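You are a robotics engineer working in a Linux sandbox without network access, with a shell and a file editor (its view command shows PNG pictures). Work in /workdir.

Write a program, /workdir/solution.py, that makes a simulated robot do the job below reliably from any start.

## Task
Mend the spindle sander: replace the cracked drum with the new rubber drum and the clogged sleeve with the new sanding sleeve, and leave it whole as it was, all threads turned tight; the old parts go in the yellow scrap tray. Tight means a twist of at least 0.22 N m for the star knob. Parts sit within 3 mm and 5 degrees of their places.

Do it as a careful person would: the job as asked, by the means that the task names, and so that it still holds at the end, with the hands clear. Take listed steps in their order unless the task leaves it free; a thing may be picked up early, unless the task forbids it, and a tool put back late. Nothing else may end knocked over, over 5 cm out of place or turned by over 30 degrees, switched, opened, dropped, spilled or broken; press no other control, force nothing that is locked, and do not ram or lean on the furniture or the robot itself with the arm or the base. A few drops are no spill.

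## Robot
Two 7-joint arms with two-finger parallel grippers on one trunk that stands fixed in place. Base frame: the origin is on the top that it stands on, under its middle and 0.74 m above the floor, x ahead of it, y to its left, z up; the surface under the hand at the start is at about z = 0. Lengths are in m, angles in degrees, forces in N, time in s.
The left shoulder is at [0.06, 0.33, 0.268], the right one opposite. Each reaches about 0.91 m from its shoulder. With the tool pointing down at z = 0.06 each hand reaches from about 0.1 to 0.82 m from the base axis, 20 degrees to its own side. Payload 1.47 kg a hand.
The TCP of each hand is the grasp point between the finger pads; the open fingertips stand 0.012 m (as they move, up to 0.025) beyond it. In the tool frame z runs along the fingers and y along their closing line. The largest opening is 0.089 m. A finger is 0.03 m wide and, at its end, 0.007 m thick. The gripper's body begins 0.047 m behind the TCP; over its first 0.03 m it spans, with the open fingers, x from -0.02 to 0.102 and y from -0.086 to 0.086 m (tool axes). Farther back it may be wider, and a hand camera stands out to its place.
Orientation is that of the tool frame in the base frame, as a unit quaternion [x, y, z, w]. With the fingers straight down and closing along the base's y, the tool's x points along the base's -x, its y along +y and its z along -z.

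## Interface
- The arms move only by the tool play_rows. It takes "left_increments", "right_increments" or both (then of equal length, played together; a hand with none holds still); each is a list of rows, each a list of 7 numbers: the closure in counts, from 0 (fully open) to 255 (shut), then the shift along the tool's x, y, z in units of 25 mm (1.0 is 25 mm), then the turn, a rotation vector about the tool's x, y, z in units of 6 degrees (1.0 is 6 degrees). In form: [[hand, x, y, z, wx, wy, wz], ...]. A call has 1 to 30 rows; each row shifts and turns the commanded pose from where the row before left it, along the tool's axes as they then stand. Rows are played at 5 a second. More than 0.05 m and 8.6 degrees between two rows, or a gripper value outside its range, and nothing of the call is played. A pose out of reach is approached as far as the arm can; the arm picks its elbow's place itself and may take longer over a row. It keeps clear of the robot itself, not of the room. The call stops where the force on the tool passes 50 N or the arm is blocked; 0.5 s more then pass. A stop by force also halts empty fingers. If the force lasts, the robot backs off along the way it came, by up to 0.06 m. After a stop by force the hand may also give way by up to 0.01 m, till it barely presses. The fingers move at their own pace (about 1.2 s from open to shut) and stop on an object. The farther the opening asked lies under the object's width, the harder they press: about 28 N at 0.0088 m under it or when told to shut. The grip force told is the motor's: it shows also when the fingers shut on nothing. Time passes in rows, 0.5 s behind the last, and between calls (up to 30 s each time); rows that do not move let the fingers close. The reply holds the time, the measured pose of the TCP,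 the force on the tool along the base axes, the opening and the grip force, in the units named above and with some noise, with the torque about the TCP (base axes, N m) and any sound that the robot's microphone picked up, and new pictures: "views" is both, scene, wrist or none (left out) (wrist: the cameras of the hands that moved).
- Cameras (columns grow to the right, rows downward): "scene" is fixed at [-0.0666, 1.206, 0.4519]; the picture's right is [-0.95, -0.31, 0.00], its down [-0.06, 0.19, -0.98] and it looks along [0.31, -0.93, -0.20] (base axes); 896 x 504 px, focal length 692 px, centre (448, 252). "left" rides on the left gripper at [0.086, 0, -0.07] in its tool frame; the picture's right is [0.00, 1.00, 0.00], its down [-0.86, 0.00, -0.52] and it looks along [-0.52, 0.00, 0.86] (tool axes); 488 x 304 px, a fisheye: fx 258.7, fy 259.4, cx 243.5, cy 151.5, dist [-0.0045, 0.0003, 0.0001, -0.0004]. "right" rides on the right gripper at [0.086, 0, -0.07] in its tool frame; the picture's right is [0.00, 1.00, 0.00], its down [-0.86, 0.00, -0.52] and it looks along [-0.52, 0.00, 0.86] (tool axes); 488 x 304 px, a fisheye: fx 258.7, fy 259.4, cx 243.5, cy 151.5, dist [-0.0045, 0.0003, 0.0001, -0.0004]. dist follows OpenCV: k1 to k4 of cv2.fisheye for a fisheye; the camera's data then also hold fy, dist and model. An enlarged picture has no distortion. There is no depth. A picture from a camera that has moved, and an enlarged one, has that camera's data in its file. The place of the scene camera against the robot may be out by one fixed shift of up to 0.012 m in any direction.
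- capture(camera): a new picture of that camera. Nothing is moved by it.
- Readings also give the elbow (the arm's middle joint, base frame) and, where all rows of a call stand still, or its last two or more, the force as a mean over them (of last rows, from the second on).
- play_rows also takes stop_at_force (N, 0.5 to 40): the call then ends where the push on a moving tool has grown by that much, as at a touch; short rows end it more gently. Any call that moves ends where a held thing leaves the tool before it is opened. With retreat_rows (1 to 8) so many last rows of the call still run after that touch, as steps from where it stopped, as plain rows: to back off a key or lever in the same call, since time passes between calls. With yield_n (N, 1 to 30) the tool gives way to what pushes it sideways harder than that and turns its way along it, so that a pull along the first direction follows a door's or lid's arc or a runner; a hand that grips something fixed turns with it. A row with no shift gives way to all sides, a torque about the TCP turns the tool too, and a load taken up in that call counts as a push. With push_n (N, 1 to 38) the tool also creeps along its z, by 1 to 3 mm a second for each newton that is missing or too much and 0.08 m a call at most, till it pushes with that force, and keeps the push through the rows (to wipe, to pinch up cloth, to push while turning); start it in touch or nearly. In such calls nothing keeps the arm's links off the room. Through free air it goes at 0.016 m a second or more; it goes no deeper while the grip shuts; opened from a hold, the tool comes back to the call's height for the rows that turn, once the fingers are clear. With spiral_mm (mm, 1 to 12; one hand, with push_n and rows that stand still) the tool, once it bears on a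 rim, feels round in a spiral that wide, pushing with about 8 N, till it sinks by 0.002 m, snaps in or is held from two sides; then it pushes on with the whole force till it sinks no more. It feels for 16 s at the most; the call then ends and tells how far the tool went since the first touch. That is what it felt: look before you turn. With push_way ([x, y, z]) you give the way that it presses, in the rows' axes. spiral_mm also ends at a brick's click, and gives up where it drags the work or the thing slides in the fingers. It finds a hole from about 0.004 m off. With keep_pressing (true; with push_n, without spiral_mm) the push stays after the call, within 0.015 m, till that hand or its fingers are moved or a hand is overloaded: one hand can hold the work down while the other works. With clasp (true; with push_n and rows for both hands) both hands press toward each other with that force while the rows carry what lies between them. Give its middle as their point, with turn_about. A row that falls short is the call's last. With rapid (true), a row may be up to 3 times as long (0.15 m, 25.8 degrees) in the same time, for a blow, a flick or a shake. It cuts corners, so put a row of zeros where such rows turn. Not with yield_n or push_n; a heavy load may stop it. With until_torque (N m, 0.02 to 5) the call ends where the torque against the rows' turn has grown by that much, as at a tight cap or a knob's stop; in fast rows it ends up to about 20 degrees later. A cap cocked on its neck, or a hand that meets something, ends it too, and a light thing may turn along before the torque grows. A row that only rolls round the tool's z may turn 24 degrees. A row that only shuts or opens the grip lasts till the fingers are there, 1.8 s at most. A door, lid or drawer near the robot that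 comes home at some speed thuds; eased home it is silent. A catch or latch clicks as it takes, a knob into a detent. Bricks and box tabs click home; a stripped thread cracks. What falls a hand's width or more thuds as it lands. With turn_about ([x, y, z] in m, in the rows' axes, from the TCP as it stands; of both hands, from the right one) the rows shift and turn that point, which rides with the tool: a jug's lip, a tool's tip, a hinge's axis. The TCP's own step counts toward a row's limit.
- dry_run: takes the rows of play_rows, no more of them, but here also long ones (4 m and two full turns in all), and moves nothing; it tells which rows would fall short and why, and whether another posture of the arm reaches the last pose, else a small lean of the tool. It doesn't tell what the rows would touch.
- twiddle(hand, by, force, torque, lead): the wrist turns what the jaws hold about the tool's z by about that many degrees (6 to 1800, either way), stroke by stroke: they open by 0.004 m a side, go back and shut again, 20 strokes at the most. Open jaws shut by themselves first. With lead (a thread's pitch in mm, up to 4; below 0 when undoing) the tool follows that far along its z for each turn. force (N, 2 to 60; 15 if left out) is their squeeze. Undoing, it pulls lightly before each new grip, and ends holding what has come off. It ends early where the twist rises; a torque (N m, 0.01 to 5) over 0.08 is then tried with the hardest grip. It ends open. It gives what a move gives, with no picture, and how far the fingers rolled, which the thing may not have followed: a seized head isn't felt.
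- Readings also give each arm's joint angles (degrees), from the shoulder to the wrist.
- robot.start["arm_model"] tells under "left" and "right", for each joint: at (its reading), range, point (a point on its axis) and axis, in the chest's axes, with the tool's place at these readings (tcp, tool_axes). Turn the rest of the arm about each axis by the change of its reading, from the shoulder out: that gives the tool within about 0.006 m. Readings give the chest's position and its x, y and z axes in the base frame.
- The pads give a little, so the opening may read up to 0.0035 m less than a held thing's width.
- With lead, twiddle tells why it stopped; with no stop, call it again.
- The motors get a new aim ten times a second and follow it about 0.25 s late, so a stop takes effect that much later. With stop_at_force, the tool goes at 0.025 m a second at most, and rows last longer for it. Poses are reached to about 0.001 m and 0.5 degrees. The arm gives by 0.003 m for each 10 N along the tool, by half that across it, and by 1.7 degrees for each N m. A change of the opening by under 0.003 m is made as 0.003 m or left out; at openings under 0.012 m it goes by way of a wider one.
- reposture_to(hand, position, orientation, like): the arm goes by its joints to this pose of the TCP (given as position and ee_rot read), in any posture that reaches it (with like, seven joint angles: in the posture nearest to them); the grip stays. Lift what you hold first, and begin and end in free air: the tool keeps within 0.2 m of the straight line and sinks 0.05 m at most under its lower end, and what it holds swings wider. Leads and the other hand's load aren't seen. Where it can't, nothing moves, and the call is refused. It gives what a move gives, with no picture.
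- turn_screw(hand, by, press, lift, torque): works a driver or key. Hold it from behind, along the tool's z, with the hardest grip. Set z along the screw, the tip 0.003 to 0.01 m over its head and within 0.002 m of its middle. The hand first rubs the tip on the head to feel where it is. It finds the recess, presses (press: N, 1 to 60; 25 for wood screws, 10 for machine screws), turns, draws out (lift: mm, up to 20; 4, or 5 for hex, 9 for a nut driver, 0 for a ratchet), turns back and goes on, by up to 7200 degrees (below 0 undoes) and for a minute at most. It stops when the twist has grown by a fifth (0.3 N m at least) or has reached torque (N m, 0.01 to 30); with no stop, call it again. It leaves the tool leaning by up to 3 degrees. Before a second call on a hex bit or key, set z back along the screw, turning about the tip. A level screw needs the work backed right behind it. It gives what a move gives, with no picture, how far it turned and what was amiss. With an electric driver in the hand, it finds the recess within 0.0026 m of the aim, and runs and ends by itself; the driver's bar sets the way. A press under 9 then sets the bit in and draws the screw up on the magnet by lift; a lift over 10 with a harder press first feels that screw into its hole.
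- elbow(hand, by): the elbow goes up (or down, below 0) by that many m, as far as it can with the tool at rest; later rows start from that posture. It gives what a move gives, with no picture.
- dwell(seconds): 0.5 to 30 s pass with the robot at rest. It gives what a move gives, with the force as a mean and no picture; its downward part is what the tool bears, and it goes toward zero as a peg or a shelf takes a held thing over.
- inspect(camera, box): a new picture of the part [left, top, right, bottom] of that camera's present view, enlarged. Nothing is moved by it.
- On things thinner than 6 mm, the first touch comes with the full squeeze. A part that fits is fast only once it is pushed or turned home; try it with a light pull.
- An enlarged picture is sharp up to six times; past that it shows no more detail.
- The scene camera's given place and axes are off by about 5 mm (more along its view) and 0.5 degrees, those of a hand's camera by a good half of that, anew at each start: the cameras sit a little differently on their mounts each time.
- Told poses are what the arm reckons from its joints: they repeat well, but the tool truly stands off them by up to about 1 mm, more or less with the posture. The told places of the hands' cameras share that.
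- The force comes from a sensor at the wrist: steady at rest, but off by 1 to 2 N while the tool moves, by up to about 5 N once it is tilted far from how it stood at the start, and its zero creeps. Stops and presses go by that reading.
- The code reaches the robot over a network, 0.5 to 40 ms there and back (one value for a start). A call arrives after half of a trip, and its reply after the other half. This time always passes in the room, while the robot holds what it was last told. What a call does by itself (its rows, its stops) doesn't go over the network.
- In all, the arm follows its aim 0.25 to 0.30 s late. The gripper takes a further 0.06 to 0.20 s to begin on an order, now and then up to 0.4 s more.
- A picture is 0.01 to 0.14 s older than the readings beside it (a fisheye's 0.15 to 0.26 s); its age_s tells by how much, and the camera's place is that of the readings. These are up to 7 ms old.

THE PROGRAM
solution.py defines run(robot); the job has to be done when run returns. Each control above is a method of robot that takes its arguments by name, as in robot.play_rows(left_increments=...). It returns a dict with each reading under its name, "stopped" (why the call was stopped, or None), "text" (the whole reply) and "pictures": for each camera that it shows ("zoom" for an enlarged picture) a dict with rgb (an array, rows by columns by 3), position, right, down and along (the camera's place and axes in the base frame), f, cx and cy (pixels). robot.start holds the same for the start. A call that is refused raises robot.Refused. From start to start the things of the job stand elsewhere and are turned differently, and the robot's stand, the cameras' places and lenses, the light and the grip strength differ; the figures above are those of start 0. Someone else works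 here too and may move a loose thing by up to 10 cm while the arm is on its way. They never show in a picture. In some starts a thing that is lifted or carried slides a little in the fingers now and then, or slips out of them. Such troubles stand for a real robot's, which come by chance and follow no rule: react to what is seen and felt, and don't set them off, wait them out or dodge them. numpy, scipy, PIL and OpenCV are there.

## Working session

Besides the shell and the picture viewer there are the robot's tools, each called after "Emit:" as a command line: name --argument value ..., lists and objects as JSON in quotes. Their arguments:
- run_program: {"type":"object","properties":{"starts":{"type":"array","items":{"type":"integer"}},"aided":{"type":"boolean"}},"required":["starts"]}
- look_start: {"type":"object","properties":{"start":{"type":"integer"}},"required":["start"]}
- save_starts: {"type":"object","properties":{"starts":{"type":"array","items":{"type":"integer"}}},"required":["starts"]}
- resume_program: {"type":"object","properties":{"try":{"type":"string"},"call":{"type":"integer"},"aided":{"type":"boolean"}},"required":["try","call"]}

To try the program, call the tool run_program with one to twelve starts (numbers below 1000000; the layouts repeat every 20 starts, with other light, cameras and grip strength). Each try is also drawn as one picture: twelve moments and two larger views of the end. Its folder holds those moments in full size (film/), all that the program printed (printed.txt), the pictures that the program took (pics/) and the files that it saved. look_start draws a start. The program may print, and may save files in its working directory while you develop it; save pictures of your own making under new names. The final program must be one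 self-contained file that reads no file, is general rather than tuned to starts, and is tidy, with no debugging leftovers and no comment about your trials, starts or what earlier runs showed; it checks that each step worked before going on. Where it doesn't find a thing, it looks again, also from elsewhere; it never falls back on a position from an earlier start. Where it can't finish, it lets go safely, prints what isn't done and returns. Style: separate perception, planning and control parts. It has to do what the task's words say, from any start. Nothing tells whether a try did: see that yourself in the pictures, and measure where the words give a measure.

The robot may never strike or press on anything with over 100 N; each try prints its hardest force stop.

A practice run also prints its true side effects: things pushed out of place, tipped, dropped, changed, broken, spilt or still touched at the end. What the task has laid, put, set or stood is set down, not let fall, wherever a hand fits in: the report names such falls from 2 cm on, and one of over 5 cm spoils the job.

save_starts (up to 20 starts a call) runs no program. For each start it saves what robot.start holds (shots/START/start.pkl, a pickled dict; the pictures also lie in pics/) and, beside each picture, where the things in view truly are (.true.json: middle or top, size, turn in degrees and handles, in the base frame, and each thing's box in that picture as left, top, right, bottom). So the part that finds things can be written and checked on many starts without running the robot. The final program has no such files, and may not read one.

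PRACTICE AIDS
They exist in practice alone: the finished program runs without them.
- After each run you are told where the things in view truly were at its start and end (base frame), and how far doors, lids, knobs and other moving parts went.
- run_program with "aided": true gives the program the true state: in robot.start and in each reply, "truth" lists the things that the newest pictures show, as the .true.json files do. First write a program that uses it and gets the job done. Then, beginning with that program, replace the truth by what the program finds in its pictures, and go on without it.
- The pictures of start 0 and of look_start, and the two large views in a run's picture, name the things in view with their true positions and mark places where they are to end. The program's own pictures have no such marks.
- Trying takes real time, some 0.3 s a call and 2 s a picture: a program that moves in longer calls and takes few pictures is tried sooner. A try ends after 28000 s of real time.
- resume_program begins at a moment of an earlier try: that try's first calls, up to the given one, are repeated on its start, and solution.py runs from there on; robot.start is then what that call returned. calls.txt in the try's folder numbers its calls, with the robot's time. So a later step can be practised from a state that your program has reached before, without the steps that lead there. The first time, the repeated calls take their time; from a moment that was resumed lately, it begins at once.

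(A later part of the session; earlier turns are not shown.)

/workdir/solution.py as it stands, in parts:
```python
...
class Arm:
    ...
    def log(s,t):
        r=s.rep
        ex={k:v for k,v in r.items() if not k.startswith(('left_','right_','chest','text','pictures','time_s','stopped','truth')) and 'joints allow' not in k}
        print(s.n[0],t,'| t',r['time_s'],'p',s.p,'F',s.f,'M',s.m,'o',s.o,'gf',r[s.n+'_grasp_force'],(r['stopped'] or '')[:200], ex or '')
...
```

View /tmp/a.png

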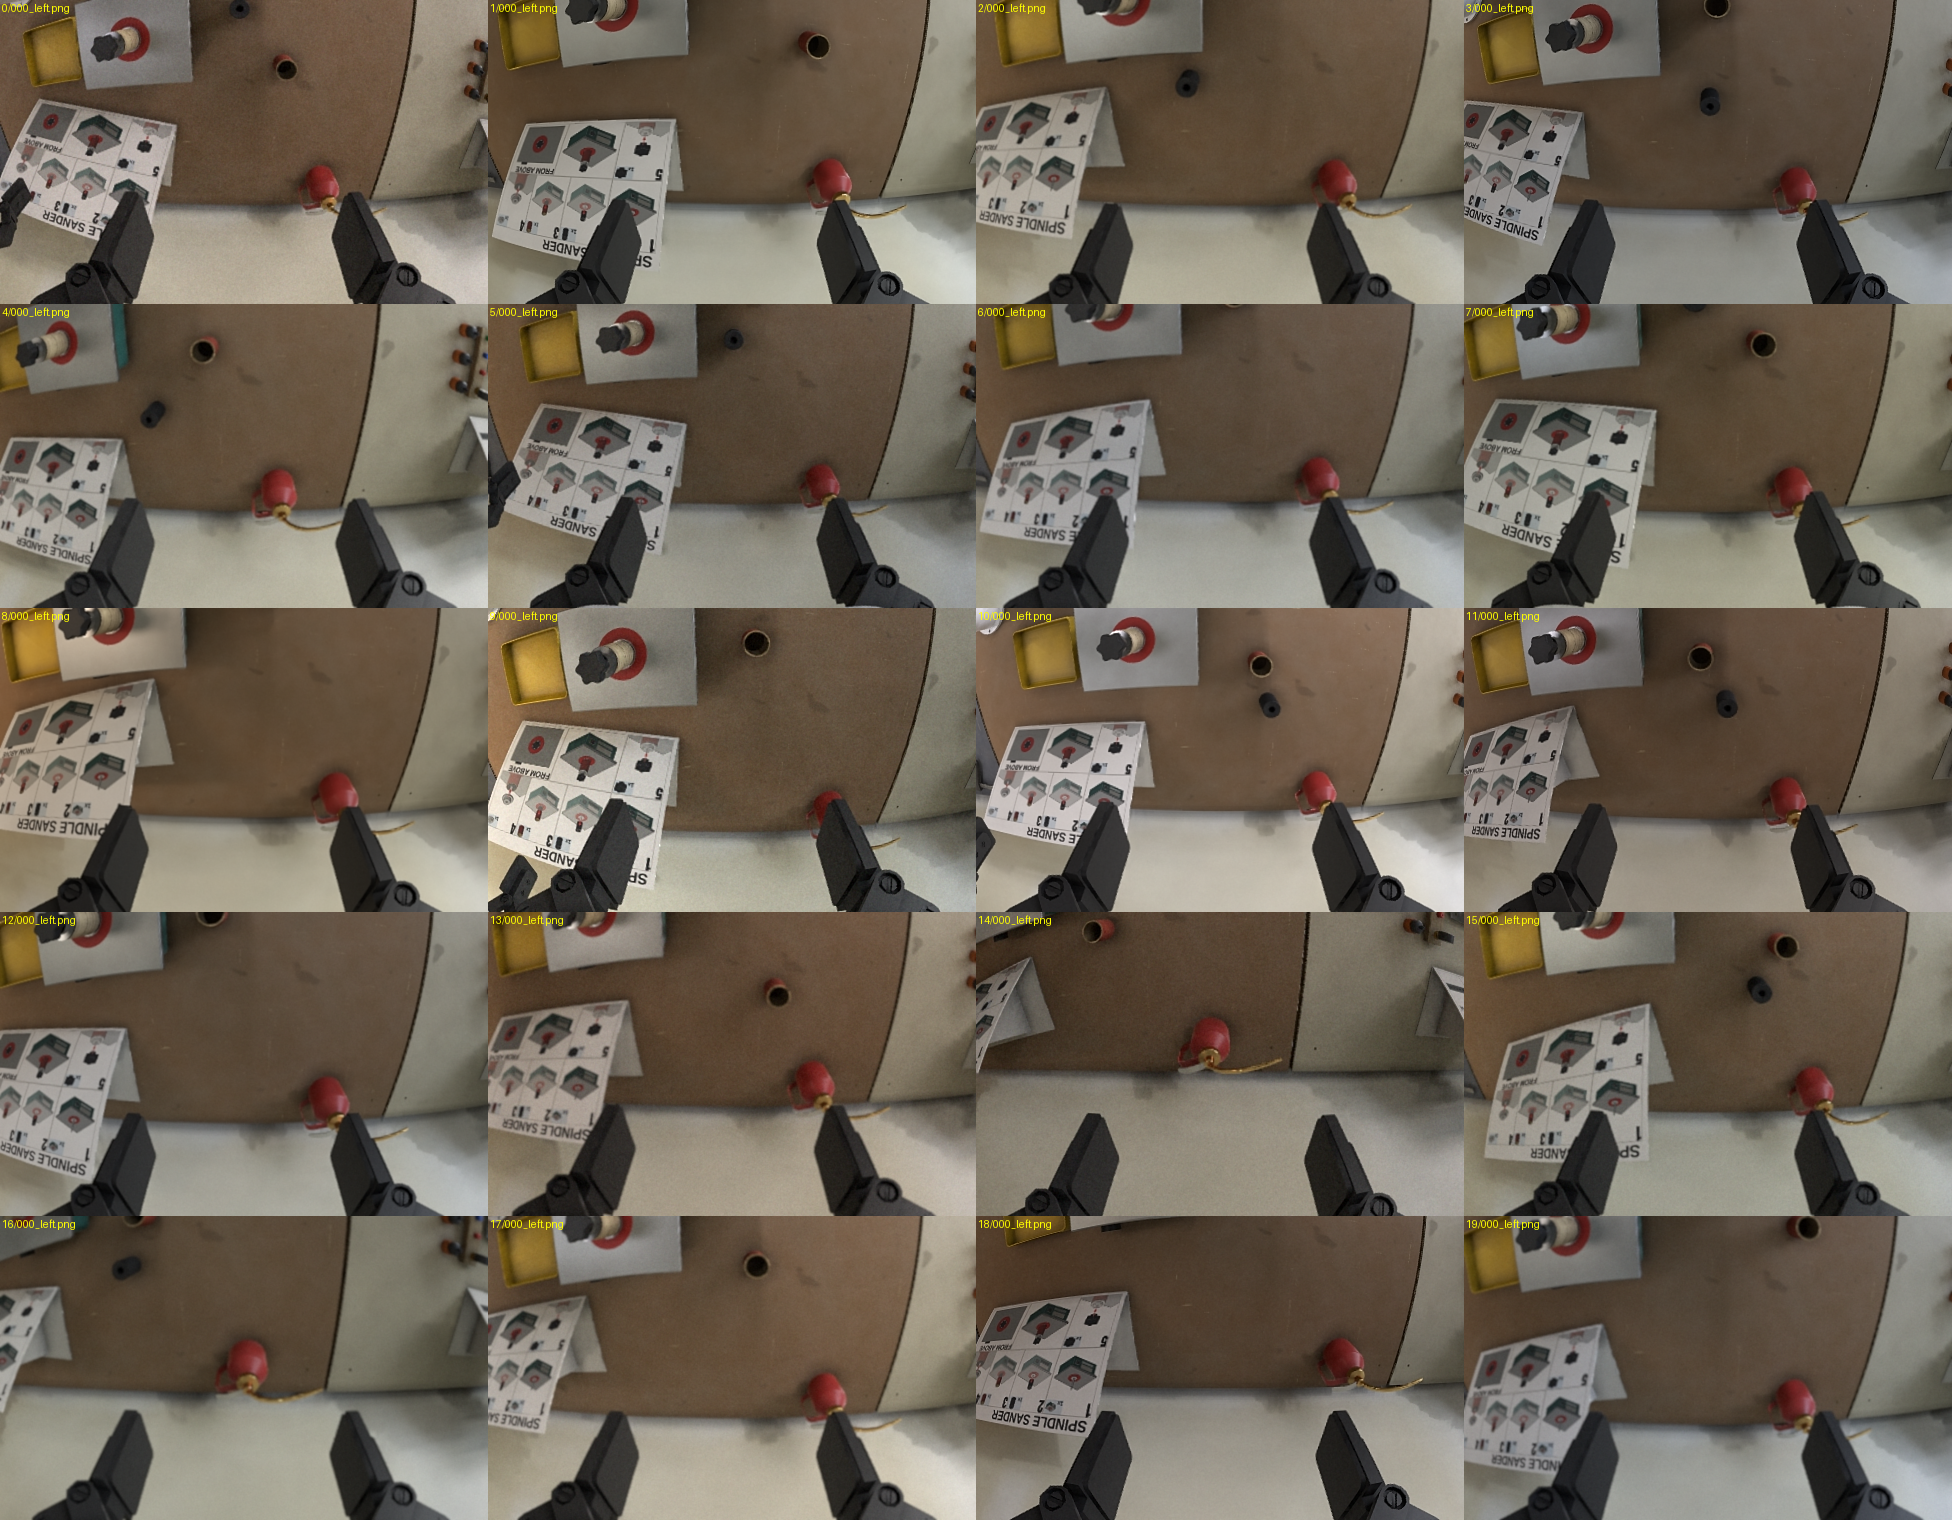

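```bash
mkdir -p /workdir/src; cd /workdir/src; cat > dev.py <<'E'


# ---------------------------------------------------------------- development wrapper
import pickle as _pk
class _Spy:
    def __init__(s, robot):
        s._r = robot; s.start = robot.start; s.Refused = robot.Refused; s.n = 0; s.log = []; s.truth = {}; s.tag = ''
        s._shown = {}
        s._keep('start', {}, robot.start)
    def _keep(s, name, kw, rep):
        for t in rep.get('truth', []):
            if 'centre' in t: s.truth[t['name']] = t
        d = {k: v for k, v in rep.items() if k not in ('pictures', 'text')}
        if rep.get('pictures'):
            d['pictures'] = {c: {**{k: v for k, v in p.items() if k != 'rgb'}, 'png': cv2.imencode('.png', p['rgb'])[1]} for c, p in rep['pictures'].items()}
        s.log.append((s.n, name, kw, s.tag, d, {k: dict(v) for k, v in s.truth.items()}))
    def __getattr__(s, name):
        f = getattr(s._r, name)
        def call(**kw):
            rep = f(**kw); s.n += 1; s._keep(name, kw, rep)
            side = kw.get('hand') or ('left' if 'left_increments' in kw else 'right' if 'right_increments' in kw else None)
            ex = {k: v for k, v in rep.items() if not k.startswith(('left_', 'right_', 'chest', 'text', 'pictures', 'time_s', 'stopped', 'truth', 'every row')) and 'joints allow' not in k}
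            opt = {k: v for k, v in kw.items() if not k.endswith('increments') and k not in ('hand', 'position', 'orientation', 'like')}
            if name == 'dry_run':
                if ex: _log('  #%d dry %s' % (s.n, str(ex)[:150]))
            elif side:
                R = Rotation.from_quat(rep[side + '_ee_rot']).as_matrix()
                _log('  #%d %s %s %s t%.0f p%s yaw%.0f F%s M%s o%.4f g%.0f J%s %s %s' % (s.n, side[0], name[:7], opt or '', rep['time_s'], rep[side + '_position'], np.degrees(np.arctan2(-R[0, 1], R[1, 1])), rep[side + '_contact_force'], rep[side + '_moment'], rep[side + '_opening'], rep[side + '_grasp_force'], [int(j) for j in rep[side + '_joint angles']], (rep['stopped'] or '')[:110], ex or ''))
                for t in rep.get('truth', []):
                    if 'centre' not in t: continue
                    key = (tuple(t['centre']), t['tilt'])
                    if t['name'] in s._shown and s._shown[t['name']] != key:
                        _log('        T %s %s yaw %s tilt %s  in tool %s' % (t['name'], t['centre'], t['yaw'], t['tilt'], np.round(1000 * R.T @ (np.array(t['centre']) - rep[side + '_position']), 1)))
                    s._shown[t['name']] = key
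            else:
                _log('  #%d %s %s %s' % (s.n, name, s.tag, opt))
            return rep
        return call
_lines = []
def _log(t): _lines.append(t)
_print = print
def print(*a):
    t = ' '.join(str(x) for x in a); _lines.append(t); _print(t)
_run = run
def run(robot):
    spy = _Spy(robot)
    try: _run(spy)
    finally:
        open('log.txt', 'w').write('\n'.join(_lines) + '\n')
        _pk.dump(spy.log, open('log.pkl', 'wb'))
E
cat > aided1.py <<'E'
import numpy as np
import cv2
from scipy.spatial.transform import Rotation

UP = np.array([0.0, 0.0, 1.0])
BASES = {"left": np.array([0.06, 0.33]), "right": np.array([0.06, -0.33])}
MAX_OPENING = 0.0888
def wrap(a, period=360.0): return (a + period / 2) % period - period / 2
def spin(yaw): return Rotation.from_euler("z", yaw, degrees=True)
def downward(yaw, lean=0.0): return spin(yaw) * Rotation.from_euler("y", 180.0 + lean, degrees=True)
def heading(rot):
    y = rot.apply([0, 1, 0]); return np.degrees(np.arctan2(-y[0], y[1]))
def at(xy, z): return np.array([xy[0], xy[1], z], float)
class Trouble(Exception): pass

class Hand:
    def __init__(self, robot, side):
        self.robot, self.side = robot, side
        self.read(robot.start); self.sync(); self.closure = 255 * (1 - self.opening / MAX_OPENING)
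    def read(self, reply):
        self.reply = reply
        self.pos = np.array(reply[self.side + "_position"]); self.rot = Rotation.from_quat(reply[self.side + "_ee_rot"])
        self.force = np.array(reply.get(self.side + "_mean force", reply[self.side + "_contact_force"]))
        self.opening = reply[self.side + "_opening"]; self.squeeze = reply[self.side + "_grasp_force"]
        return reply
    def sync(self): self.aim = (self.pos.copy(), self.rot)
    def bearing(self, pos):
        d = np.asarray(pos)[:2] - BASES[self.side]; return np.degrees(np.arctan2(d[1], d[0]))
    def twist(self, pos, yaw): return wrap(yaw - self.bearing(pos) - 180.0)
    def rows(self, poses, step, turn):
        rows, (p0, r0) = [], self.aim
        for p1, r1 in poses:
            swing = (self.twist(p1, heading(r1)) - self.twist(p0, heading(r0)) + wrap(self.bearing(p1) - self.bearing(p0)))
            rest = (r0.inv() * spin(-swing) * r1).as_rotvec()
            n = int(np.ceil(max(np.linalg.norm(p1 - p0) / step, (abs(swing) + np.degrees(np.linalg.norm(rest))) / turn, 1e-6)))
            before = r0
            for k in range(1, n + 1):
                after = spin(swing * k / n) * r0 * Rotation.from_rotvec(rest * k / n)
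                rows.append([self.closure, *before.inv().apply((p1 - p0) / n) / 0.025, *(before.inv() * after).as_rotvec(degrees=True) / 6])
                before = after
            p0, r0 = p1, r1
        return [[float(v) for v in r] for r in rows]
    def can(self, poses):
        return "every row is in reach" in self.robot.dry_run(**{self.side + "_increments": self.rows(poses, 0.2, 60)})
    def play(self, rows, **opt):
        for i in range(0, len(rows), 30):
            reply = self.read(self.robot.play_rows(**{self.side + "_increments": rows[i:i + 30]}, **opt))
            if reply["stopped"] or any("out of reach" in k for k in reply):
                self.sync(); return False
        return True
    def follow(self, poses, step=0.03, still=0, **opt):
        rows = self.rows(poses, step, 8.0) + [[float(self.closure)] + [0.0] * 6] * still
        self.aim = poses[-1]
        return self.play(rows, **opt)
    def go(self, pos, rot=None, **opt):
        return self.follow([(np.asarray(pos, float), self.aim[1] if rot is None else rot)], **opt)
    def must(self, pos, rot=None, **opt):
        if not self.go(pos, rot, **opt): raise Trouble("blocked")
    def grip(self, width):
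        self.closure = float(np.clip(255 * (1 - width / MAX_OPENING), 0, 255))
        self.play([[self.closure] + [0.0] * 6])
    def reposture(self, pos, rot):
        sign = 1.0 if self.side == "right" else -1.0
        like = [sign * self.bearing(pos), -15.0, 0.0, 110.0, 0.0, 85.0, -sign * self.twist(pos, heading(rot))]
        self.read(self.robot.reposture_to(hand=self.side, position=[float(v) for v in pos], orientation=[float(v) for v in rot.as_quat()], like=[float(v) for v in like]))
        self.aim = (np.asarray(pos, float), rot)
    def natural(self, pos): return self.bearing(pos) + 180.0

def project(pic, P):
    d = np.array(P) - pic['position']; x, y, z = d @ pic['right'], d @ pic['down'], d @ pic['along']
    r = np.hypot(x, y); s = np.arctan2(r, z) / max(r, 1e-9)
    return np.array([pic['cx'] + pic['f'] * x * s, pic['cy'] + pic['fy'] * y * s])

def run(robot):
    H = {s: Hand(robot, s) for s in ("left", "right")}
    L, R = H["left"], H["right"]
    intr = {s: robot.start['pictures'][s] for s in H}
    def T(name): return np.array(robot.truth[name]['centre'])
    def snap(h, tag):
        robot.tag = tag; return robot.capture(camera=h.side)['pictures'][h.side]
    def zoom(h, tag, pts, margin=0.03):
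        robot.tag = tag
        M = h.rot.as_matrix(); pic = dict(intr[h.side], position=h.pos + M @ [0.086, 0, -0.07], right=M @ [0, 1, 0], down=M @ [-0.857, 0, -0.515], along=M @ [-0.515, 0, 0.857])
        u = np.array([project(pic, np.array(p) + margin * np.array(d)) for p in pts for d in ([1, 0, 0], [-1, 0, 0], [0, 1, 0], [0, -1, 0])])
        lo, hi = u.min(0), u.max(0); c = (lo + hi) / 2; half = max(hi - lo) / 2
        box = np.clip([c[0] - half, c[1] - half, c[0] + half, c[1] + half], 0, [488, 304, 488, 304])
        robot.inspect(camera=h.side, box=[int(v) for v in box])
    def park(h):
        s = 1 if h is L else -1
        p = at(BASES[h.side] + 0.33 * np.array([np.cos(0.9), s * np.sin(0.9)]), 0.42)
        if np.linalg.norm(h.pos - p) < 0.01: return
        if h.pos[2] < 0.35: h.must(at(h.pos, 0.36))
        h.reposture(p, downward(h.natural(p)))
    def use(h):
        park(R if h is L else L)
        if h.pos[2] > 0.4:
            p = at(S, 0.38); h.reposture(p, downward(h.natural(p)))
    park(L)
    p = np.array([0.36, -0.08, 0.44]); R.reposture(p, downward(180)); R.go(p, still=2); snap(R, 'survey')
    park(R)
    p = np.array([0.38, 0.2, 0.44]); L.reposture(p, downward(180)); L.go(p, still=2); snap(L, 'survey')
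    L.must([0.3, 0.15, 0.44], downward(60), still=2); snap(L, 'survey')
    S = T('star knob')[:2]
    def calib(h):
        n = h.natural(S)
        for z, d in ((0.32, -100), (0.32, 0), (0.32, 100), (0.25, 100), (0.25, 0), (0.25, -100)):
            h.must(at(S, z), downward(n + d), still=2); zoom(h, 'calib', [at(S, 0.1), at(S, 0.2)], 0.05)
    use(L); calib(L); use(R); calib(R)
    def choose(h, xy, z, options, also=()):
        for yaw in options:
            r = downward(yaw)
            if h.can([(at(h.aim[0], max(0.27, h.aim[0][2])), h.aim[1]), (at(xy, 0.27), r), (at(xy, z), r)]): return r
        return None
    def travel(h, xy, rot, z, top=0.27, **opt):
        if not h.follow([(at(h.aim[0], max(top, h.aim[0][2])), h.aim[1]), (at(xy, top), rot), (at(xy, z), rot)], **opt): raise Trouble('travel')
    def touch(h, z, force=3):
        return not h.go(at(h.aim[0], z), step=0.003, stop_at_force=force)
    def held(h, name, w):
        zoom(h, 'held ' + name, [h.pos, h.pos - [0, 0, 0.05], at(S, 0.1)], 0.04)
        if abs(h.opening - w) > 0.005: print('LOST', name); snap(h, 'lost'); raise Trouble('lost ' + name)
    # knob
    n = R.natural(S); yaw = n + wrap(30 - n, 60)
    R.must(at(S, 0.25), downward(yaw)); R.grip(0.06); R.must(at(S, 0.209), step=0.01)
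    for i in range(3):
        r = R.read(robot.twiddle(hand='right', by=-1800, force=30, torque=1.0, lead=-1.25)); R.sync()
        if r['stopped']: break
    R.closure = 255.0
    R.must(R.aim[0] + [0, 0, 0.03], step=0.005, still=2); held(R, 'knob', 0.039)
    K = S + [0.06, -0.08]; W = S + [0.06, 0.08]
    def away(xy): d = S - xy; return downward(np.degrees(np.arctan2(d[1], d[0])))
    travel(R, K, away(K), 0.15, top=0.25, still=2); held(R, 'knob', 0.039); touch(R, 0.12); R.grip(0.06)
    travel(R, S, downward(n), 0.23, top=0.23, still=2); zoom(R, 'washer on', [at(S, 0.1), at(S, 0.19)], 0.05)
    R.grip(0.05); R.must(at(S, 0.1935), step=0.01); R.grip(0); R.must(at(S, 0.23), step=0.005, still=2); held(R, 'washer', 0.028)
    travel(R, W, away(W), 0.14, top=0.23, still=2); held(R, 'washer', 0.028); touch(R, 0.12); R.grip(0.05)
    tray = T('yellow scrap tray')[:2]
    for name, w, dy in (('old sleeve', 0.044, -0.04), ('old drum', 0.038, 0.04)):
        R.grip(0.065)
        travel(R, S, downward(n), 0.23, top=0.23, still=2); zoom(R, name + ' on', [at(S, 0.1), at(S, 0.19)], 0.05)
        R.must(at(S, 0.16), step=0.01); R.grip(w - 0.008); R.must(at(S, 0.26), step=0.01, still=2); held(R, name, w)
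        xy = tray + [0.03, dy]
        r = choose(R, xy, 0.055, R.natural(xy) + np.array([0, 45, -45, 90, -90]))
        if r is None: raise Trouble('tray out of reach')
        travel(R, xy, r, 0.075, still=2); held(R, name, w); touch(R, 0.045); R.grip(0.06); R.must(at(xy, 0.2), still=2); snap(R, 'tray')
    travel(R, S, downward(n), 0.23, still=2); zoom(R, 'bare', [at(S, 0.1), at(S, 0.19)], 0.05); snap(R, 'top')
    for name, w in (('new rubber drum', 0.038), ('new sanding sleeve', 0.044)):
        xy = T(name)[:2]
        h = L if np.linalg.norm(xy - BASES['left']) > 0.19 else R
        use(h); h.grip(0.066)
        for attempt in range(3):
            xy = T(name)[:2]; d = S - xy; y0 = np.degrees(np.arctan2(d[1], d[0]))
            opts = sorted(np.arange(0, 360, 30.0), key=lambda y: abs(h.twist(xy, y)) + 200 * (abs(wrap(y - y0)) > 120))
            if np.linalg.norm(d) < 0.2: opts = [y0] + opts
            r = choose(h, xy, 0.057, opts)
            if r is None: raise Trouble('part out of reach')
            travel(h, xy, r, 0.13, still=2); snap(h, 'near ' + name); zoom(h, 'near ' + name, [at(xy, 0), at(xy, 0.06)], 0.04)
            if np.linalg.norm(T(name)[:2] - xy) < 0.002: break
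            print('MOVED', name, xy, T(name))
        h.must(at(xy, 0.057), step=0.015); h.grip(w - 0.008); h.must(at(xy, 0.08), step=0.01, still=2); held(h, name, w)
        travel(h, S, downward(h.natural(S)), 0.25, still=2); held(h, name, w)
        off = S - T(name)[:2]; print(name, 'off', off, robot.truth[name]['tilt'])
        if np.linalg.norm(off) > 0.0012: h.must(h.aim[0] + at(off, 0))
        touch(h, 0.15, 8); print(name, 'at', T(name), h.pos, h.force)
        h.grip(0.06); h.must(at(h.aim[0], 0.23), step=0.015, still=2); zoom(h, name + ' on', [at(S, 0.1), at(S, 0.19)], 0.05)
    use(R); h = R
    for name, w, z, zs in (('clamp washer', 0.028, 0.1295, 0.185), ('star knob', 0.039, 0.1335, 0.205)):
        h.grip(w + 0.022)
        for attempt in range(3):
            xy = T(name)[:2]; r = away(xy)
            if 'knob' in name: y = heading(r); r = downward(y + wrap(robot.truth[name]['yaw'] - y, 60))
            travel(h, xy, r, 0.19, top=0.23, still=2); snap(h, 'near ' + name); zoom(h, 'near ' + name, [at(xy, 0.1), at(xy, 0.12)], 0.04)
            if np.linalg.norm(T(name)[:2] - xy) < 0.002: break
            print('MOVED', name, xy, T(name))
        h.must(at(xy, z), step=0.015); h.grip(0)
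        travel(h, S, downward(n), 0.23, top=0.23, still=2); held(h, name, w)
        off = S - T(name)[:2]; print(name, 'off', off, robot.truth[name]['tilt'])
        if np.linalg.norm(off) > 0.0012: h.must(h.aim[0] + at(off, 0))
        touch(h, zs, 4); print(name, 'at', T(name), h.pos, h.force)
        if 'washer' in name:
            h.grip(0.05); h.must(at(h.aim[0], 0.23), step=0.015, still=2); zoom(h, name + ' on', [at(S, 0.1), at(S, 0.19)], 0.05)
    for i in range(3):
        r = R.read(robot.twiddle(hand='right', by=1800, force=30, torque=0.35, lead=1.25)); R.sync()
        print(r['stopped'], T('star knob'))
        if r['stopped']: break
    R.closure = 255 * (1 - R.opening / MAX_OPENING)
    R.must(at(R.aim[0], 0.25), step=0.01, still=2); zoom(R, 'done', [at(S, 0.1), at(S, 0.2)], 0.05)
E
cat aided1.py dev.py > ../solution.py
```

```text
(no output)
```

Emit:
run_program --starts '[0]' --aided true

```text
start 0: the program ran to its end; ended at 639 s after 156 calls; force stops 0; side effects: none; picture: runs/008_start0/film.png
truly, at the start (base frame, m): new rubber drum middle [0.224, 0.23, 0.03], turned -46.0 degrees; new sanding sleeve middle [0.341, 0.322, 0.03], turned -59.0 degrees; clamp washer middle [0.265, 0.03, 0.17], turned -90.0 degrees; star knob middle [0.265, 0.03, 0.189], turned -90.0 degrees; clogged sleeve middle [0.265, 0.03, 0.134], turned -90.0 degrees; yellow scrap tray top [0.27, -0.225, 0.004], turned -90.0 degrees; leaflet middle [0.53, -0.147, 0.133], turned -103.0 degrees; spindle sander middle [0.27, 0.03, 0.093], turned -90.0 degrees; yellow scrap tray middle [0.27, -0.225, 0.018], turned -90.0 degrees
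truly, at the end (base frame, m): new rubber drum middle [0.265, 0.03, 0.134], turned -102.0 degrees; new sanding sleeve middle [0.265, 0.029, 0.134], turned -104.0 degrees; clamp washer middle [0.265, 0.031, 0.17], turned -85.0 degrees; star knob middle [0.265, 0.03, 0.189], turned -149.0 degrees; cracked drum middle [0.3, -0.184, 0.034], turned -119.0 degrees; clogged sleeve middle [0.301, -0.264, 0.034], turned -135.0 degrees; yellow scrap tray top [0.271, -0.225, 0.004], turned -90.0 degrees; spindle sander middle [0.27, 0.03, 0.093], turned -90.0 degrees; yellow scrap tray middle [0.271, -0.225, 0.018], turned -90.0 degrees; leaflet middle [0.53, -0.147, 0.133], turned -103.0 degrees
new rubber drum off [-0.001  0.   ] 0
new rubber drum at [0.265 0.03  0.134] [0.2649 0.0305 0.161 ] [-0.3  0.2 -0.3]
new sanding sleeve off [-0.001  0.   ] 0
new sanding sleeve at [0.266 0.029 0.192] [0.2663 0.0289 0.2191] [ 0.3 -0.9 -1.2]
clamp washer off [0. 0.] 0
clamp washer at [0.265 0.031 0.17 ] [0.2652 0.0299 0.1933] [-0.2 -0.2  0.7]
star knob off [ 0.    -0.001] 1
star knob at [0.265 0.03  0.196] [0.2652 0.0296 0.2172] [ 0.3 -0.3  0.7]
None [0.265 0.03  0.193]
None [0.265 0.03  0.191]
the twist at the wrist rose to the torque asked for [0.265 0.03  0.189]
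```

```bash
cd /workdir/runs/008_start0; ls; grep -v 'inspect\|capture' log.txt | sed "s/M\[[^]]*\] //" | cut -c1-230 | tail -n +20 | grep -n -A14 -B3 'twiddle\|sleeve off' | cut -c1-260 | head -110
```

```text
calls.txt
film
film.png
log.pkl
log.txt
pics
printed.txt
solution.py
5-  #39 r play_ro  t72 p[0.2647, 0.0302, 0.2496] yaw-90 F[-0.2, -0.2, 0.0] o0.0888 g0 J[61, -11, 0, 125, 0, 65, -29]  
6-  #40 r play_ro  t74 p[0.2647, 0.0303, 0.2508] yaw-90 F[-0.1, -0.1, 0.0] o0.0600 g0 J[61, -11, 0, 125, 0, 66, -29]  
7-  #41 r play_ro  t75 p[0.2649, 0.0301, 0.2085] yaw-90 F[-0.2, -0.2, 0.2] o0.0600 g0 J[60, -9, 0, 130, 0, 59, -29]  
8:  #42 r twiddle {'by': -1800, 'force': 30, 'torque': 1.0, 'lead': -1.25} t145 p[0.265, 0.0301, 0.2127] yaw40 F[0.1, 0.0, 0.0] o0.0584 g0 J[50, -9, 9, 129, 1, 59, -160]  {'fingers rolled': -850.0, 'strokes': 6}
9-        T star knob [0.265, 0.03, 0.192] yaw 40.0 tilt 0  in tool [ 0.1  0.2 20.7]
10:  #43 r twiddle {'by': -1800, 'force': 30, 'torque': 1.0, 'lead': -1.25} t210 p[0.2653, 0.0296, 0.215] yaw30 F[0.1, 0.2, 0.1] o0.0579 g0 J[46, -10, 13, 130, 3, 59, -152]  {'fingers rolled': -710.0, 'strokes': 5}
11-        T star knob [0.265, 0.03, 0.194] yaw 30.0 tilt 0  in tool [ 0.2  0.3 21. ]
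12:  #44 r twiddle {'by': -1800, 'force': 30, 'torque': 1.0, 'lead': -1.25} t273 p[0.2648, 0.0296, 0.2226] yaw30 F[0.1, -0.1, -0.2] o0.0392 g28 J[45, -10, 14, 128, 2, 61, -151] it has come off its thread and is still held {'fingers r
13-        T star knob [0.264, 0.03, 0.202] yaw 30.0 tilt 1  in tool [ 0.5  0.8 20.6]
14-  #45 r play_ro  t275 p[0.265, 0.0296, 0.2522] yaw30 F[0.1, 0.0, -0.1] o0.0392 g28 J[45, -11, 14, 125, 3, 66, -152]  
15-        T star knob [0.265, 0.03, 0.232] yaw 30.0 tilt 1  in tool [-0.2  0.4 20.2]
16-  #47 r play_ro  t281 p[0.3173, -0.0398, 0.2494] yaw159 F[0.1, 0.0, 0.0] o0.0392 g28 J[13, -19, 31, 130, 11, 67, 59]  
17-        T star knob [0.317, -0.039, 0.229] yaw 159.0 tilt 1  in tool [-0.5 -0.6 20.4]
18-  #48 r play_ro  t284 p[0.3246, -0.0498, 0.1489] yaw127 F[0.2, 0.1, -0.1] o0.0392 g28 J[6, -12, 39, 141, 10, 49, 90]  
19-        T star knob [0.325, -0.05, 0.128] yaw 127.0 tilt 1  in tool [ 0.5 -0.3 20.9]
20-  #50 r play_ro {'stop_at_force': 3} t286 p[0.3253, -0.0493, 0.1341] yaw127 F[0.2, 0.0, 0.7] o0.0392 g28 J[6, -10, 39, 142, 9, 46, 91] stopped in row 7 (right hand): the force on the tool changed by as much as was asked; the comma
21-        T star knob [0.325, -0.049, 0.113] yaw 127.0 tilt 1  in tool [-0.3  0.  21.1]
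22-  #51 r play_ro  t287 p[0.3254, -0.0493, 0.1341] yaw127 F[0.2, -0.1, 0.1] o0.0605 g0 J[6, -10, 39, 142, 9, 46, 91]  
23-        T star knob [0.325, -0.049, 0.113] yaw 127.0 tilt 0  in tool [-0.4  0.1 21.1]
24-  #52 r play_ro  t292 p[0.2646, 0.0301, 0.2303] yaw-120 F[0.2, 0.0, 0.0] o0.0605 g0 J[27, -12, 30, 127, 6, 62, -5]  
25-  #54 r play_ro  t294 p[0.2646, 0.0301, 0.2303] yaw-120 F[0.3, -0.1, -0.1] o0.0504 g0 J[27, -12, 30, 127, 6, 62, -5]  
26-  #55 r play_ro  t295 p[0.2649, 0.0299, 0.1932] yaw-120 F[0.0, -0.2, 0.2] o0.0504 g0 J[27, -9, 31, 131, 5, 56, -4]  
--
89-        T new sanding sleeve [0.341, 0.322, 0.053] yaw -59.0 tilt 0  in tool [ 0.1  0.  27.1]
90-  #122 l play_ro  t398 p[0.2657, 0.03, 0.2499] yaw124 F[-0.1, 0.0, -0.1] o0.0432 g16 J[99, -27, -37, 133, -17, 69, 15]  
91-        T new sanding sleeve [0.266, 0.03, 0.223] yaw -115.0 tilt 0  in tool [ 0.2 -0.3 26.9]
92:new sanding sleeve off [-0.001  0.   ] 0
93-  #124 l play_ro {'stop_at_force': 8} t402 p[0.2663, 0.0289, 0.2191] yaw124 F[0.3, -0.9, -1.2] o0.0432 g16 J[98, -26, -38, 138, -17, 63, 15] stopped in row 14 (left hand): the force on the tool changed by as much as was asked; the
94-        T new sanding sleeve [0.266, 0.029, 0.192] yaw -114.0 tilt 5  in tool [-0.4  0.  27.1]
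95-new sanding sleeve at [0.266 0.029 0.192] [0.2663 0.0289 0.2191] [ 0.3 -0.9 -1.2]
96-  #125 l play_ro  t403 p[0.2662, 0.0297, 0.219] yaw124 F[-0.1, 0.2, 0.0] o0.0605 g0 J[98, -25, -38, 137, -17, 64, 14]  
97-        T new sanding sleeve [0.265, 0.029, 0.134] yaw -104.0 tilt 0  in tool [-0.1  1.  85. ]
98-  #126 l play_ro  t404 p[0.266, 0.0301, 0.2308] yaw124 F[-0.3, 0.5, -0.4] o0.0605 g0 J[98, -26, -37, 136, -17, 66, 14]  
99-  #128 l play_ro  t405 p[0.2662, 0.0302, 0.3601] yaw124 F[0.0, 0.3, 0.0] o0.0605 g0 J[98, -27, -32, 116, -14, 87, 13]  
100-  #129 l repostu  t409 p[0.2653, 0.5886, 0.4196] yaw-128 F[0.0, 0.5, -0.3] o0.0605 g0 J[-51, -25, 0, 109, 0, 95, 0]  
101-  #130 r repostu  t412 p[0.2642, 0.0301, 0.38] yaw-120 F[0.1, -0.2, 0.0] o0.0605 g0 J[61, -11, 0, 104, 0, 87, 0]  
102-  #131 r play_ro  t413 p[0.2653, 0.0302, 0.3797] yaw-120 F[0.1, -0.1, 0.4] o0.0504 g0 J[61, -11, 0, 104, 0, 87, 0]  
103-  #132 r play_ro  t416 p[0.3259, 0.1098, 0.1901] yaw-127 F[0.1, -0.1, 0.4] o0.0504 g0 J[58, 10, 0, 110, 0, 59, 6]  
104-  #135 r play_ro  t418 p[0.3256, 0.1099, 0.1294] yaw-127 F[0.1, 0.0, 0.3] o0.0504 g0 J[58, 14, 0, 115, 0, 49, 6]  
105-  #136 r play_ro  t419 p[0.3255, 0.1098, 0.1293] yaw-127 F[0.0, 0.1, 0.5] o0.0269 g28 J[58, 14, 0, 115, 0, 49, 6]  
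106-  #137 r play_ro  t422 p[0.2652, 0.0298, 0.2299] yaw-120 F[0.1, 0.1, 0.0] o0.0269 g27 J[57, -10, 2, 128, 0, 62, 0]  
--
122-  #151 r play_ro {'stop_at_force': 4} t444 p[0.2652, 0.0296, 0.2172] yaw-120 F[0.3, -0.3, 0.7] o0.0392 g28 J[54, -9, 5, 129, 1, 60, 0] stopped in row 6 (right hand): the force on the tool changed by as much as was asked; the comma
123-        T star knob [0.265, 0.03, 0.196] yaw -120.0 tilt 0  in tool [ 0.3 -0.4 21.2]
124-star knob at [0.265 0.03  0.196] [0.2652 0.0296 0.2172] [ 0.3 -0.3  0.7]
125:  #152 r twiddle {'by': 1800, 'force': 30, 'torque': 0.35, 'lead': 1.25} t512 p[0.2655, 0.0298, 0.2144] yaw80 F[-0.1, -0.1, 0.1] o0.0579 g0 J[20, -12, 37, 129, 9, 60, 153]  {'fingers rolled': 1060.0, 'strokes': 7}
126-        T star knob [0.265, 0.03, 0.193] yaw -100.0 tilt 0  in tool [ 0.   0.5 21.4]
127-None [0.265 0.03  0.193]
128:  #153 r twiddle {'by': 1800, 'force': 30, 'torque': 0.35, 'lead': 1.25} t576 p[0.2648, 0.0294, 0.2132] yaw28 F[-0.1, 0.0, 0.3] o0.0584 g0 J[-27, -48, 71, 126, 45, 78, 175]  {'fingers rolled': 531.0, 'strokes': 8}
129-        T star knob [0.265, 0.03, 0.191] yaw 89.0 tilt 0  in tool [-0.3  0.6 22.2]
130-None [0.265 0.03  0.191]
131:  #154 r twiddle {'by': 1800, 'force': 30, 'torque': 0.35, 'lead': 1.25} t637 p[0.2652, 0.0301, 0.2121] yaw-148 F[0.0, -0.3, 0.0] o0.0584 g0 J[17, -13, 40, 130, 9, 59, 21] the twist at the wrist rose to the torque asked for {'fing
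132-        T star knob [0.265, 0.03, 0.189] yaw -149.0 tilt 0  in tool [-0.6 -0.2 23.1]
133-the twist at the wrist rose to the torque asked for [0.265 0.03  0.189]
134-  #155 r play_ro  t639 p[0.2645, 0.0299, 0.25] yaw-148 F[0.0, -0.1, 0.1] o0.0584 g0 J[18, -15, 39, 125, 9, 66, 20]  
```

View /workdir/runs/008_start0/film.png

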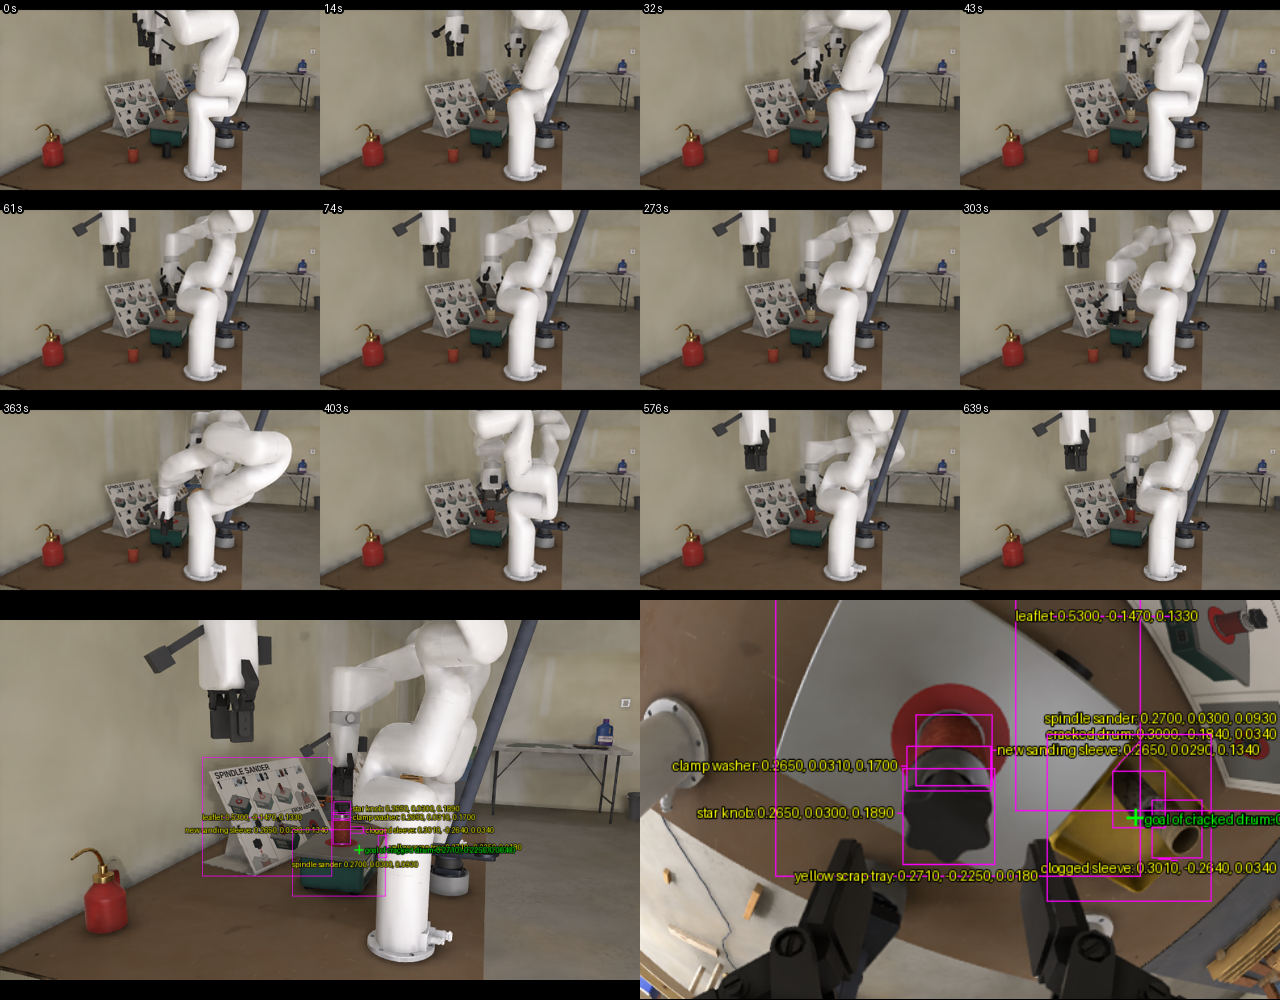

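```bash
cd /workdir/src; python3 - <<'E'
s=open('aided1.py').read()
open('base1.py','w').write(s[:s.index('def run(robot):')])
E
cat > exp.py <<'E'
def run(robot):
    h=Hand(robot,'left'); S=np.array([0.265,0.03]); name='new sanding sleeve'
    def T(): t=robot.truth[name]; return t['centre'],t['tilt']
    r=downward(90)
    h.must(at(S,0.23),r); h.must(at(S,0.16),step=0.02,still=2)
    for w in (0.046,0.043,0.04,0.037,0.034,0.0):
        h.grip(w); print('w',w,h.opening,h.squeeze,h.force)
    for w in (0.041,0.0):
      for dx,dy in ((0,0),(0.001,0),(-0.001,0),(0,0.001),(0,-0.001),(0.002,0),(0,0.002)):
        h.grip(0.055); h.must(at(S,0.16),step=0.02); h.grip(w)
        h.must(at(S,0.225),step=0.015); h.must(at(S+[dx,dy],0.224),still=3); p=h.pos.copy(); t0=T()
        ok=h.go(at(S+[dx,dy],0.205),step=0.002,stop_at_force=4)
        print('w',w,'g',h.squeeze,'tool',np.round(r.inv().apply([dx,dy,0])*1000,1),'actual',np.round((p[:2]-S)*1000,1),t0,'ok',ok,h.pos,h.force,T())
        if ok: h.must(at(S,0.205)); h.go(at(S,0.161),step=0.01); print('    seated',h.force,T())
        else: h.must(at(S,0.225),r); h.grip(0.05); print('    released',T())
E
cat base1.py exp.py dev.py > ../solution.py
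```

```text
(no output)
```

Emit:
resume_program --try "008_start0" --call 126 --aided true

```text
start 0: the program ran to its end; ended at 572 s after 120 calls; force stops 0; side effects: ss sleeve is still touched; picture: runs/009_start0/film.png
truly, at the start (base frame, m): new rubber drum middle [0.224, 0.23, 0.03], turned -46.0 degrees; new sanding sleeve middle [0.341, 0.322, 0.03], turned -59.0 degrees; clamp washer middle [0.265, 0.03, 0.17], turned -90.0 degrees; star knob middle [0.265, 0.03, 0.189], turned -90.0 degrees; clogged sleeve middle [0.265, 0.03, 0.134], turned -90.0 degrees; yellow scrap tray top [0.27, -0.225, 0.004], turned -90.0 degrees; leaflet middle [0.53, -0.147, 0.133], turned -103.0 degrees; spindle sander middle [0.27, 0.03, 0.093], turned -90.0 degrees; yellow scrap tray middle [0.27, -0.225, 0.018], turned -90.0 degrees
truly, at the end (base frame, m): new rubber drum middle [0.265, 0.03, 0.134], turned -104.0 degrees; new sanding sleeve middle [0.265, 0.03, 0.134], turned -104.0 degrees; clamp washer middle [0.326, 0.11, 0.106], turned -93.0 degrees; star knob middle [0.325, -0.049, 0.113], turned 127.0 degrees; cracked drum middle [0.3, -0.184, 0.034], turned -119.0 degrees; clogged sleeve middle [0.301, -0.264, 0.034], turned -135.0 degrees; yellow scrap tray top [0.271, -0.225, 0.004], turned -90.0 degrees; spindle sander middle [0.27, 0.03, 0.093], turned -90.0 degrees; yellow scrap tray middle [0.271, -0.225, 0.018], turned -90.0 degrees; leaflet middle [0.53, -0.147, 0.133], turned -103.0 degrees; long side board middle [0.235, -0.806, 0.031], turned 0.0 degrees
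266, 0.029, 0.179], 1)
    seated [-0.2  0.2  0. ] ([0.265, 0.03, 0.135], 1)
w 0.041 g 3.1 tool [ 0.  1. -0.] actual [-1.  -0.5] ([0.263, 0.03, 0.198], 0) ok True [0.2639 0.03   0.2049] [ 0.4 -0.1 -0.2] ([0.264, 0.031, 0.179], 1)
    seated [-0.2  0.3 -0.4] ([0.264, 0.031, 0.135], 1)
w 0.041 g 2.7 tool [-1.  0.  0.] actual [-0.3  0.1] ([0.264, 0.031, 0.197], 0) ok True [0.2648 0.0309 0.2047] [ 0.   0.1 -0.3] ([0.264, 0.031, 0.179], 1)
    seated [-0.5  0.5 -0.2] ([0.265, 0.03, 0.135], 1)
w 0.041 g 3.4 tool [ 1. -0. -0.] actual [-0.1 -1.6] ([0.264, 0.028, 0.198], 0) ok True [0.2651 0.0288 0.2051] [-0.3  0.4 -0.2] ([0.265, 0.029, 0.179], 2)
    seated [ 0.   0.4 -0.3] ([0.264, 0.03, 0.135], 1)
w 0.041 g 2.9 tool [-0. -2.  0.] actual [1.5 0. ] ([0.266, 0.031, 0.198], 0) ok True [0.2666 0.0295 0.2054] [-0.9  0.3  1.1] ([0.266, 0.03, 0.18], 1)
    seated [0.1 0.4 0. ] ([0.264, 0.031, 0.136], 1)
w 0.041 g 2.1 tool [-2.  0.  0.] actual [0.2 2. ] ([0.265, 0.032, 0.198], 0) ok True [0.2651 0.0314 0.2053] [ 0.1  0.5 -0.5] ([0.265, 0.032, 0.179], 1)
    seated [-0.2  0.3 -0.2] ([0.264, 0.03, 0.135], 0)
w 0.0 g 25.8 tool [0. 0. 0.] actual [-0.2 -0.4] ([0.264, 0.03, 0.197], 0) ok True [0.2649 0.0292 0.2047] [ 0.1  0.5 -0.2] ([0.264, 0.029, 0.178], 0)
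    seated [-0.2  0.2 -0.4] ([0.264, 0.03, 0.135], 0)
w 0.0 g 26.8 tool [-0. -1.  0.] actual [0.8 0.1] ([0.265, 0.03, 0.198], 0) ok True [0.2656 0.0299 0.205 ] [-0.5  0.3 -0.5] ([0.265, 0.03, 0.179], 0)
    seated [-0.2  0.6 -0.2] ([0.264, 0.03, 0.135], 0)
w 0.0 g 25.9 tool [ 0.  1. -0.] actual [-1.4 -0.5] ([0.263, 0.03, 0.198], 0) ok False [0.2644 0.0295 0.2191] [ 0.2  0.7 -0.5] ([0.264, 0.03, 0.193], 0)
    released ([0.266, 0.03, 0.134], 0)
w 0.0 g 26.6 tool [-1.  0.  0.] actual [-0.9  1. ] ([0.264, 0.03, 0.198], 0) ok True [0.2644 0.031  0.2041] [-0.1  0.6 -0.3] ([0.264, 0.03, 0.178], 0)
    seated [-0.2  0.4 -0.4] ([0.264, 0.029, 0.134], 0)
w 0.0 g 26.6 tool [ 1. -0. -0.] actual [-1. -1.] ([0.264, 0.028, 0.198], 0) ok False [0.2647 0.0288 0.2192] [ 0.   0.2 -0.3] ([0.264, 0.028, 0.193], 0)
    released ([0.266, 0.03, 0.134], 0)
w 0.0 g 26.6 tool [-0. -2.  0.] actual [1.7 0.1] ([0.266, 0.03, 0.197], 0) ok False [0.2667 0.0299 0.2204] [-0.4  0.4  0.1] ([0.266, 0.029, 0.194], 0)
    released ([0.265, 0.03, 0.134], 0)
w 0.0 g 26.0 tool [-2.  0.  0.] actual [-0.4  2.3] ([0.264, 0.032, 0.197], 0) ok True [0.2648 0.0321 0.2051] [-0.5  0.1 -0.2] ([0.265, 0.031, 0.178], 0)
    seated [-0.3  0.5 -0.4] ([0.265, 0.03, 0.134], 0)
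```

```bash
cd /workdir/runs/009_start0; head -9 printed.txt
```

```text
w 0.046 0.0464 0.1 [-0.46  0.29  0.06]
w 0.043 0.0435 0.1 [-0.45  0.32  0.08]
w 0.04 0.0424 4.3 [-0.35  0.36  0.31]
w 0.037 0.0419 12.4 [-0.26  0.4   0.42]
w 0.034 0.0416 21.0 [-0.32  0.4   0.38]
w 0.0 0.0416 27.3 [-0.41  0.38  0.28]
w 0.041 g 3.7 tool [0. 0. 0.] actual [-0.2 -0.4] ([0.264, 0.029, 0.197], 0) ok True [0.2647 0.0293 0.2046] [-0.3  0.4 -0.1] ([0.264, 0.029, 0.178], 0)
    seated [ 0.   0.4 -0.2] ([0.264, 0.03, 0.134], 1)
w 0.041 g 2.6 tool [-0. -1.  0.] actual [ 1.2 -0.5] ([0.266, 0.029, 0.198], 0) ok True [0.2661 0.0295 0.2045] [-0.5  0.5 -0.2] ([0.266, 0.029, 0.179], 1)
```

```bash
cd /workdir/src; cat > exp.py <<'E'
def run(robot):
    h=Hand(robot,'right'); S=np.array([0.265,0.03]); name='star knob'
    def T(): t=robot.truth[name]; return t['centre'],t['yaw'],t['tilt']
    def roll(deg,**opt):
        n=int(np.ceil(abs(deg)/24)); rows=[[h.closure,0,0,0,0,0,deg/n/6]]*n
        h.aim=(h.aim[0],h.aim[1]*Rotation.from_euler('z',deg,degrees=True))
        ok=h.play(rows,**opt); return ok
    def show(t): print(t,'t',h.reply['time_s'],h.pos,h.force,h.reply['right_moment'],h.opening,h.reply['right_joint angles'],T(),h.reply['stopped'])
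    h.grip(0.052); roll(120); show('back')
    for i in range(14):
        h.grip(0); 
        if i==0:
            show('grip')
            for k in range(4): roll(-5); show('break')
            roll(-220)
        else: roll(-240)
        show('turn')
        z=h.aim[0][2]+0.00083
        free=h.go(at(S,z+0.003),step=0.003,stop_at_force=4); show('pull %s'%free)
        if free and h.force[2]>-2: break
        h.grip(0.052); h.go(at(S,z),downward(heading(h.aim[1]))); roll(240); show('back')
    h.must(at(S,0.23),step=0.005)
    roll(0.1)
    h.must(at(S,0.225),downward(h.natural(S)+120),still=2); h.go(at(S,0.205),step=0.002,stop_at_force=4); show('touch')
    z=h.pos[2]-0.001; h.go(at(S,z)); show('press')
    for i in range(14):
        ok=roll(240,until_torque=0.1); show('turn')
        if not ok: break
        z-=0.00083
        h.grip(0.052); h.go(at(S,z)); roll(-240); h.grip(0); show('back')
    for tq in (0.25,0.35,0.5,0.7,1.0,1.5):
        r=h.read(robot.twiddle(hand='right',by=90,force=30,torque=tq,lead=1.25)); h.sync(); show('tw %s %s'%(tq,{k:r.get(k) for k in ('fingers rolled','strokes','heard')}))
E
cat base1.py exp.py dev.py > ../solution.py
```

```text
(no output)
```

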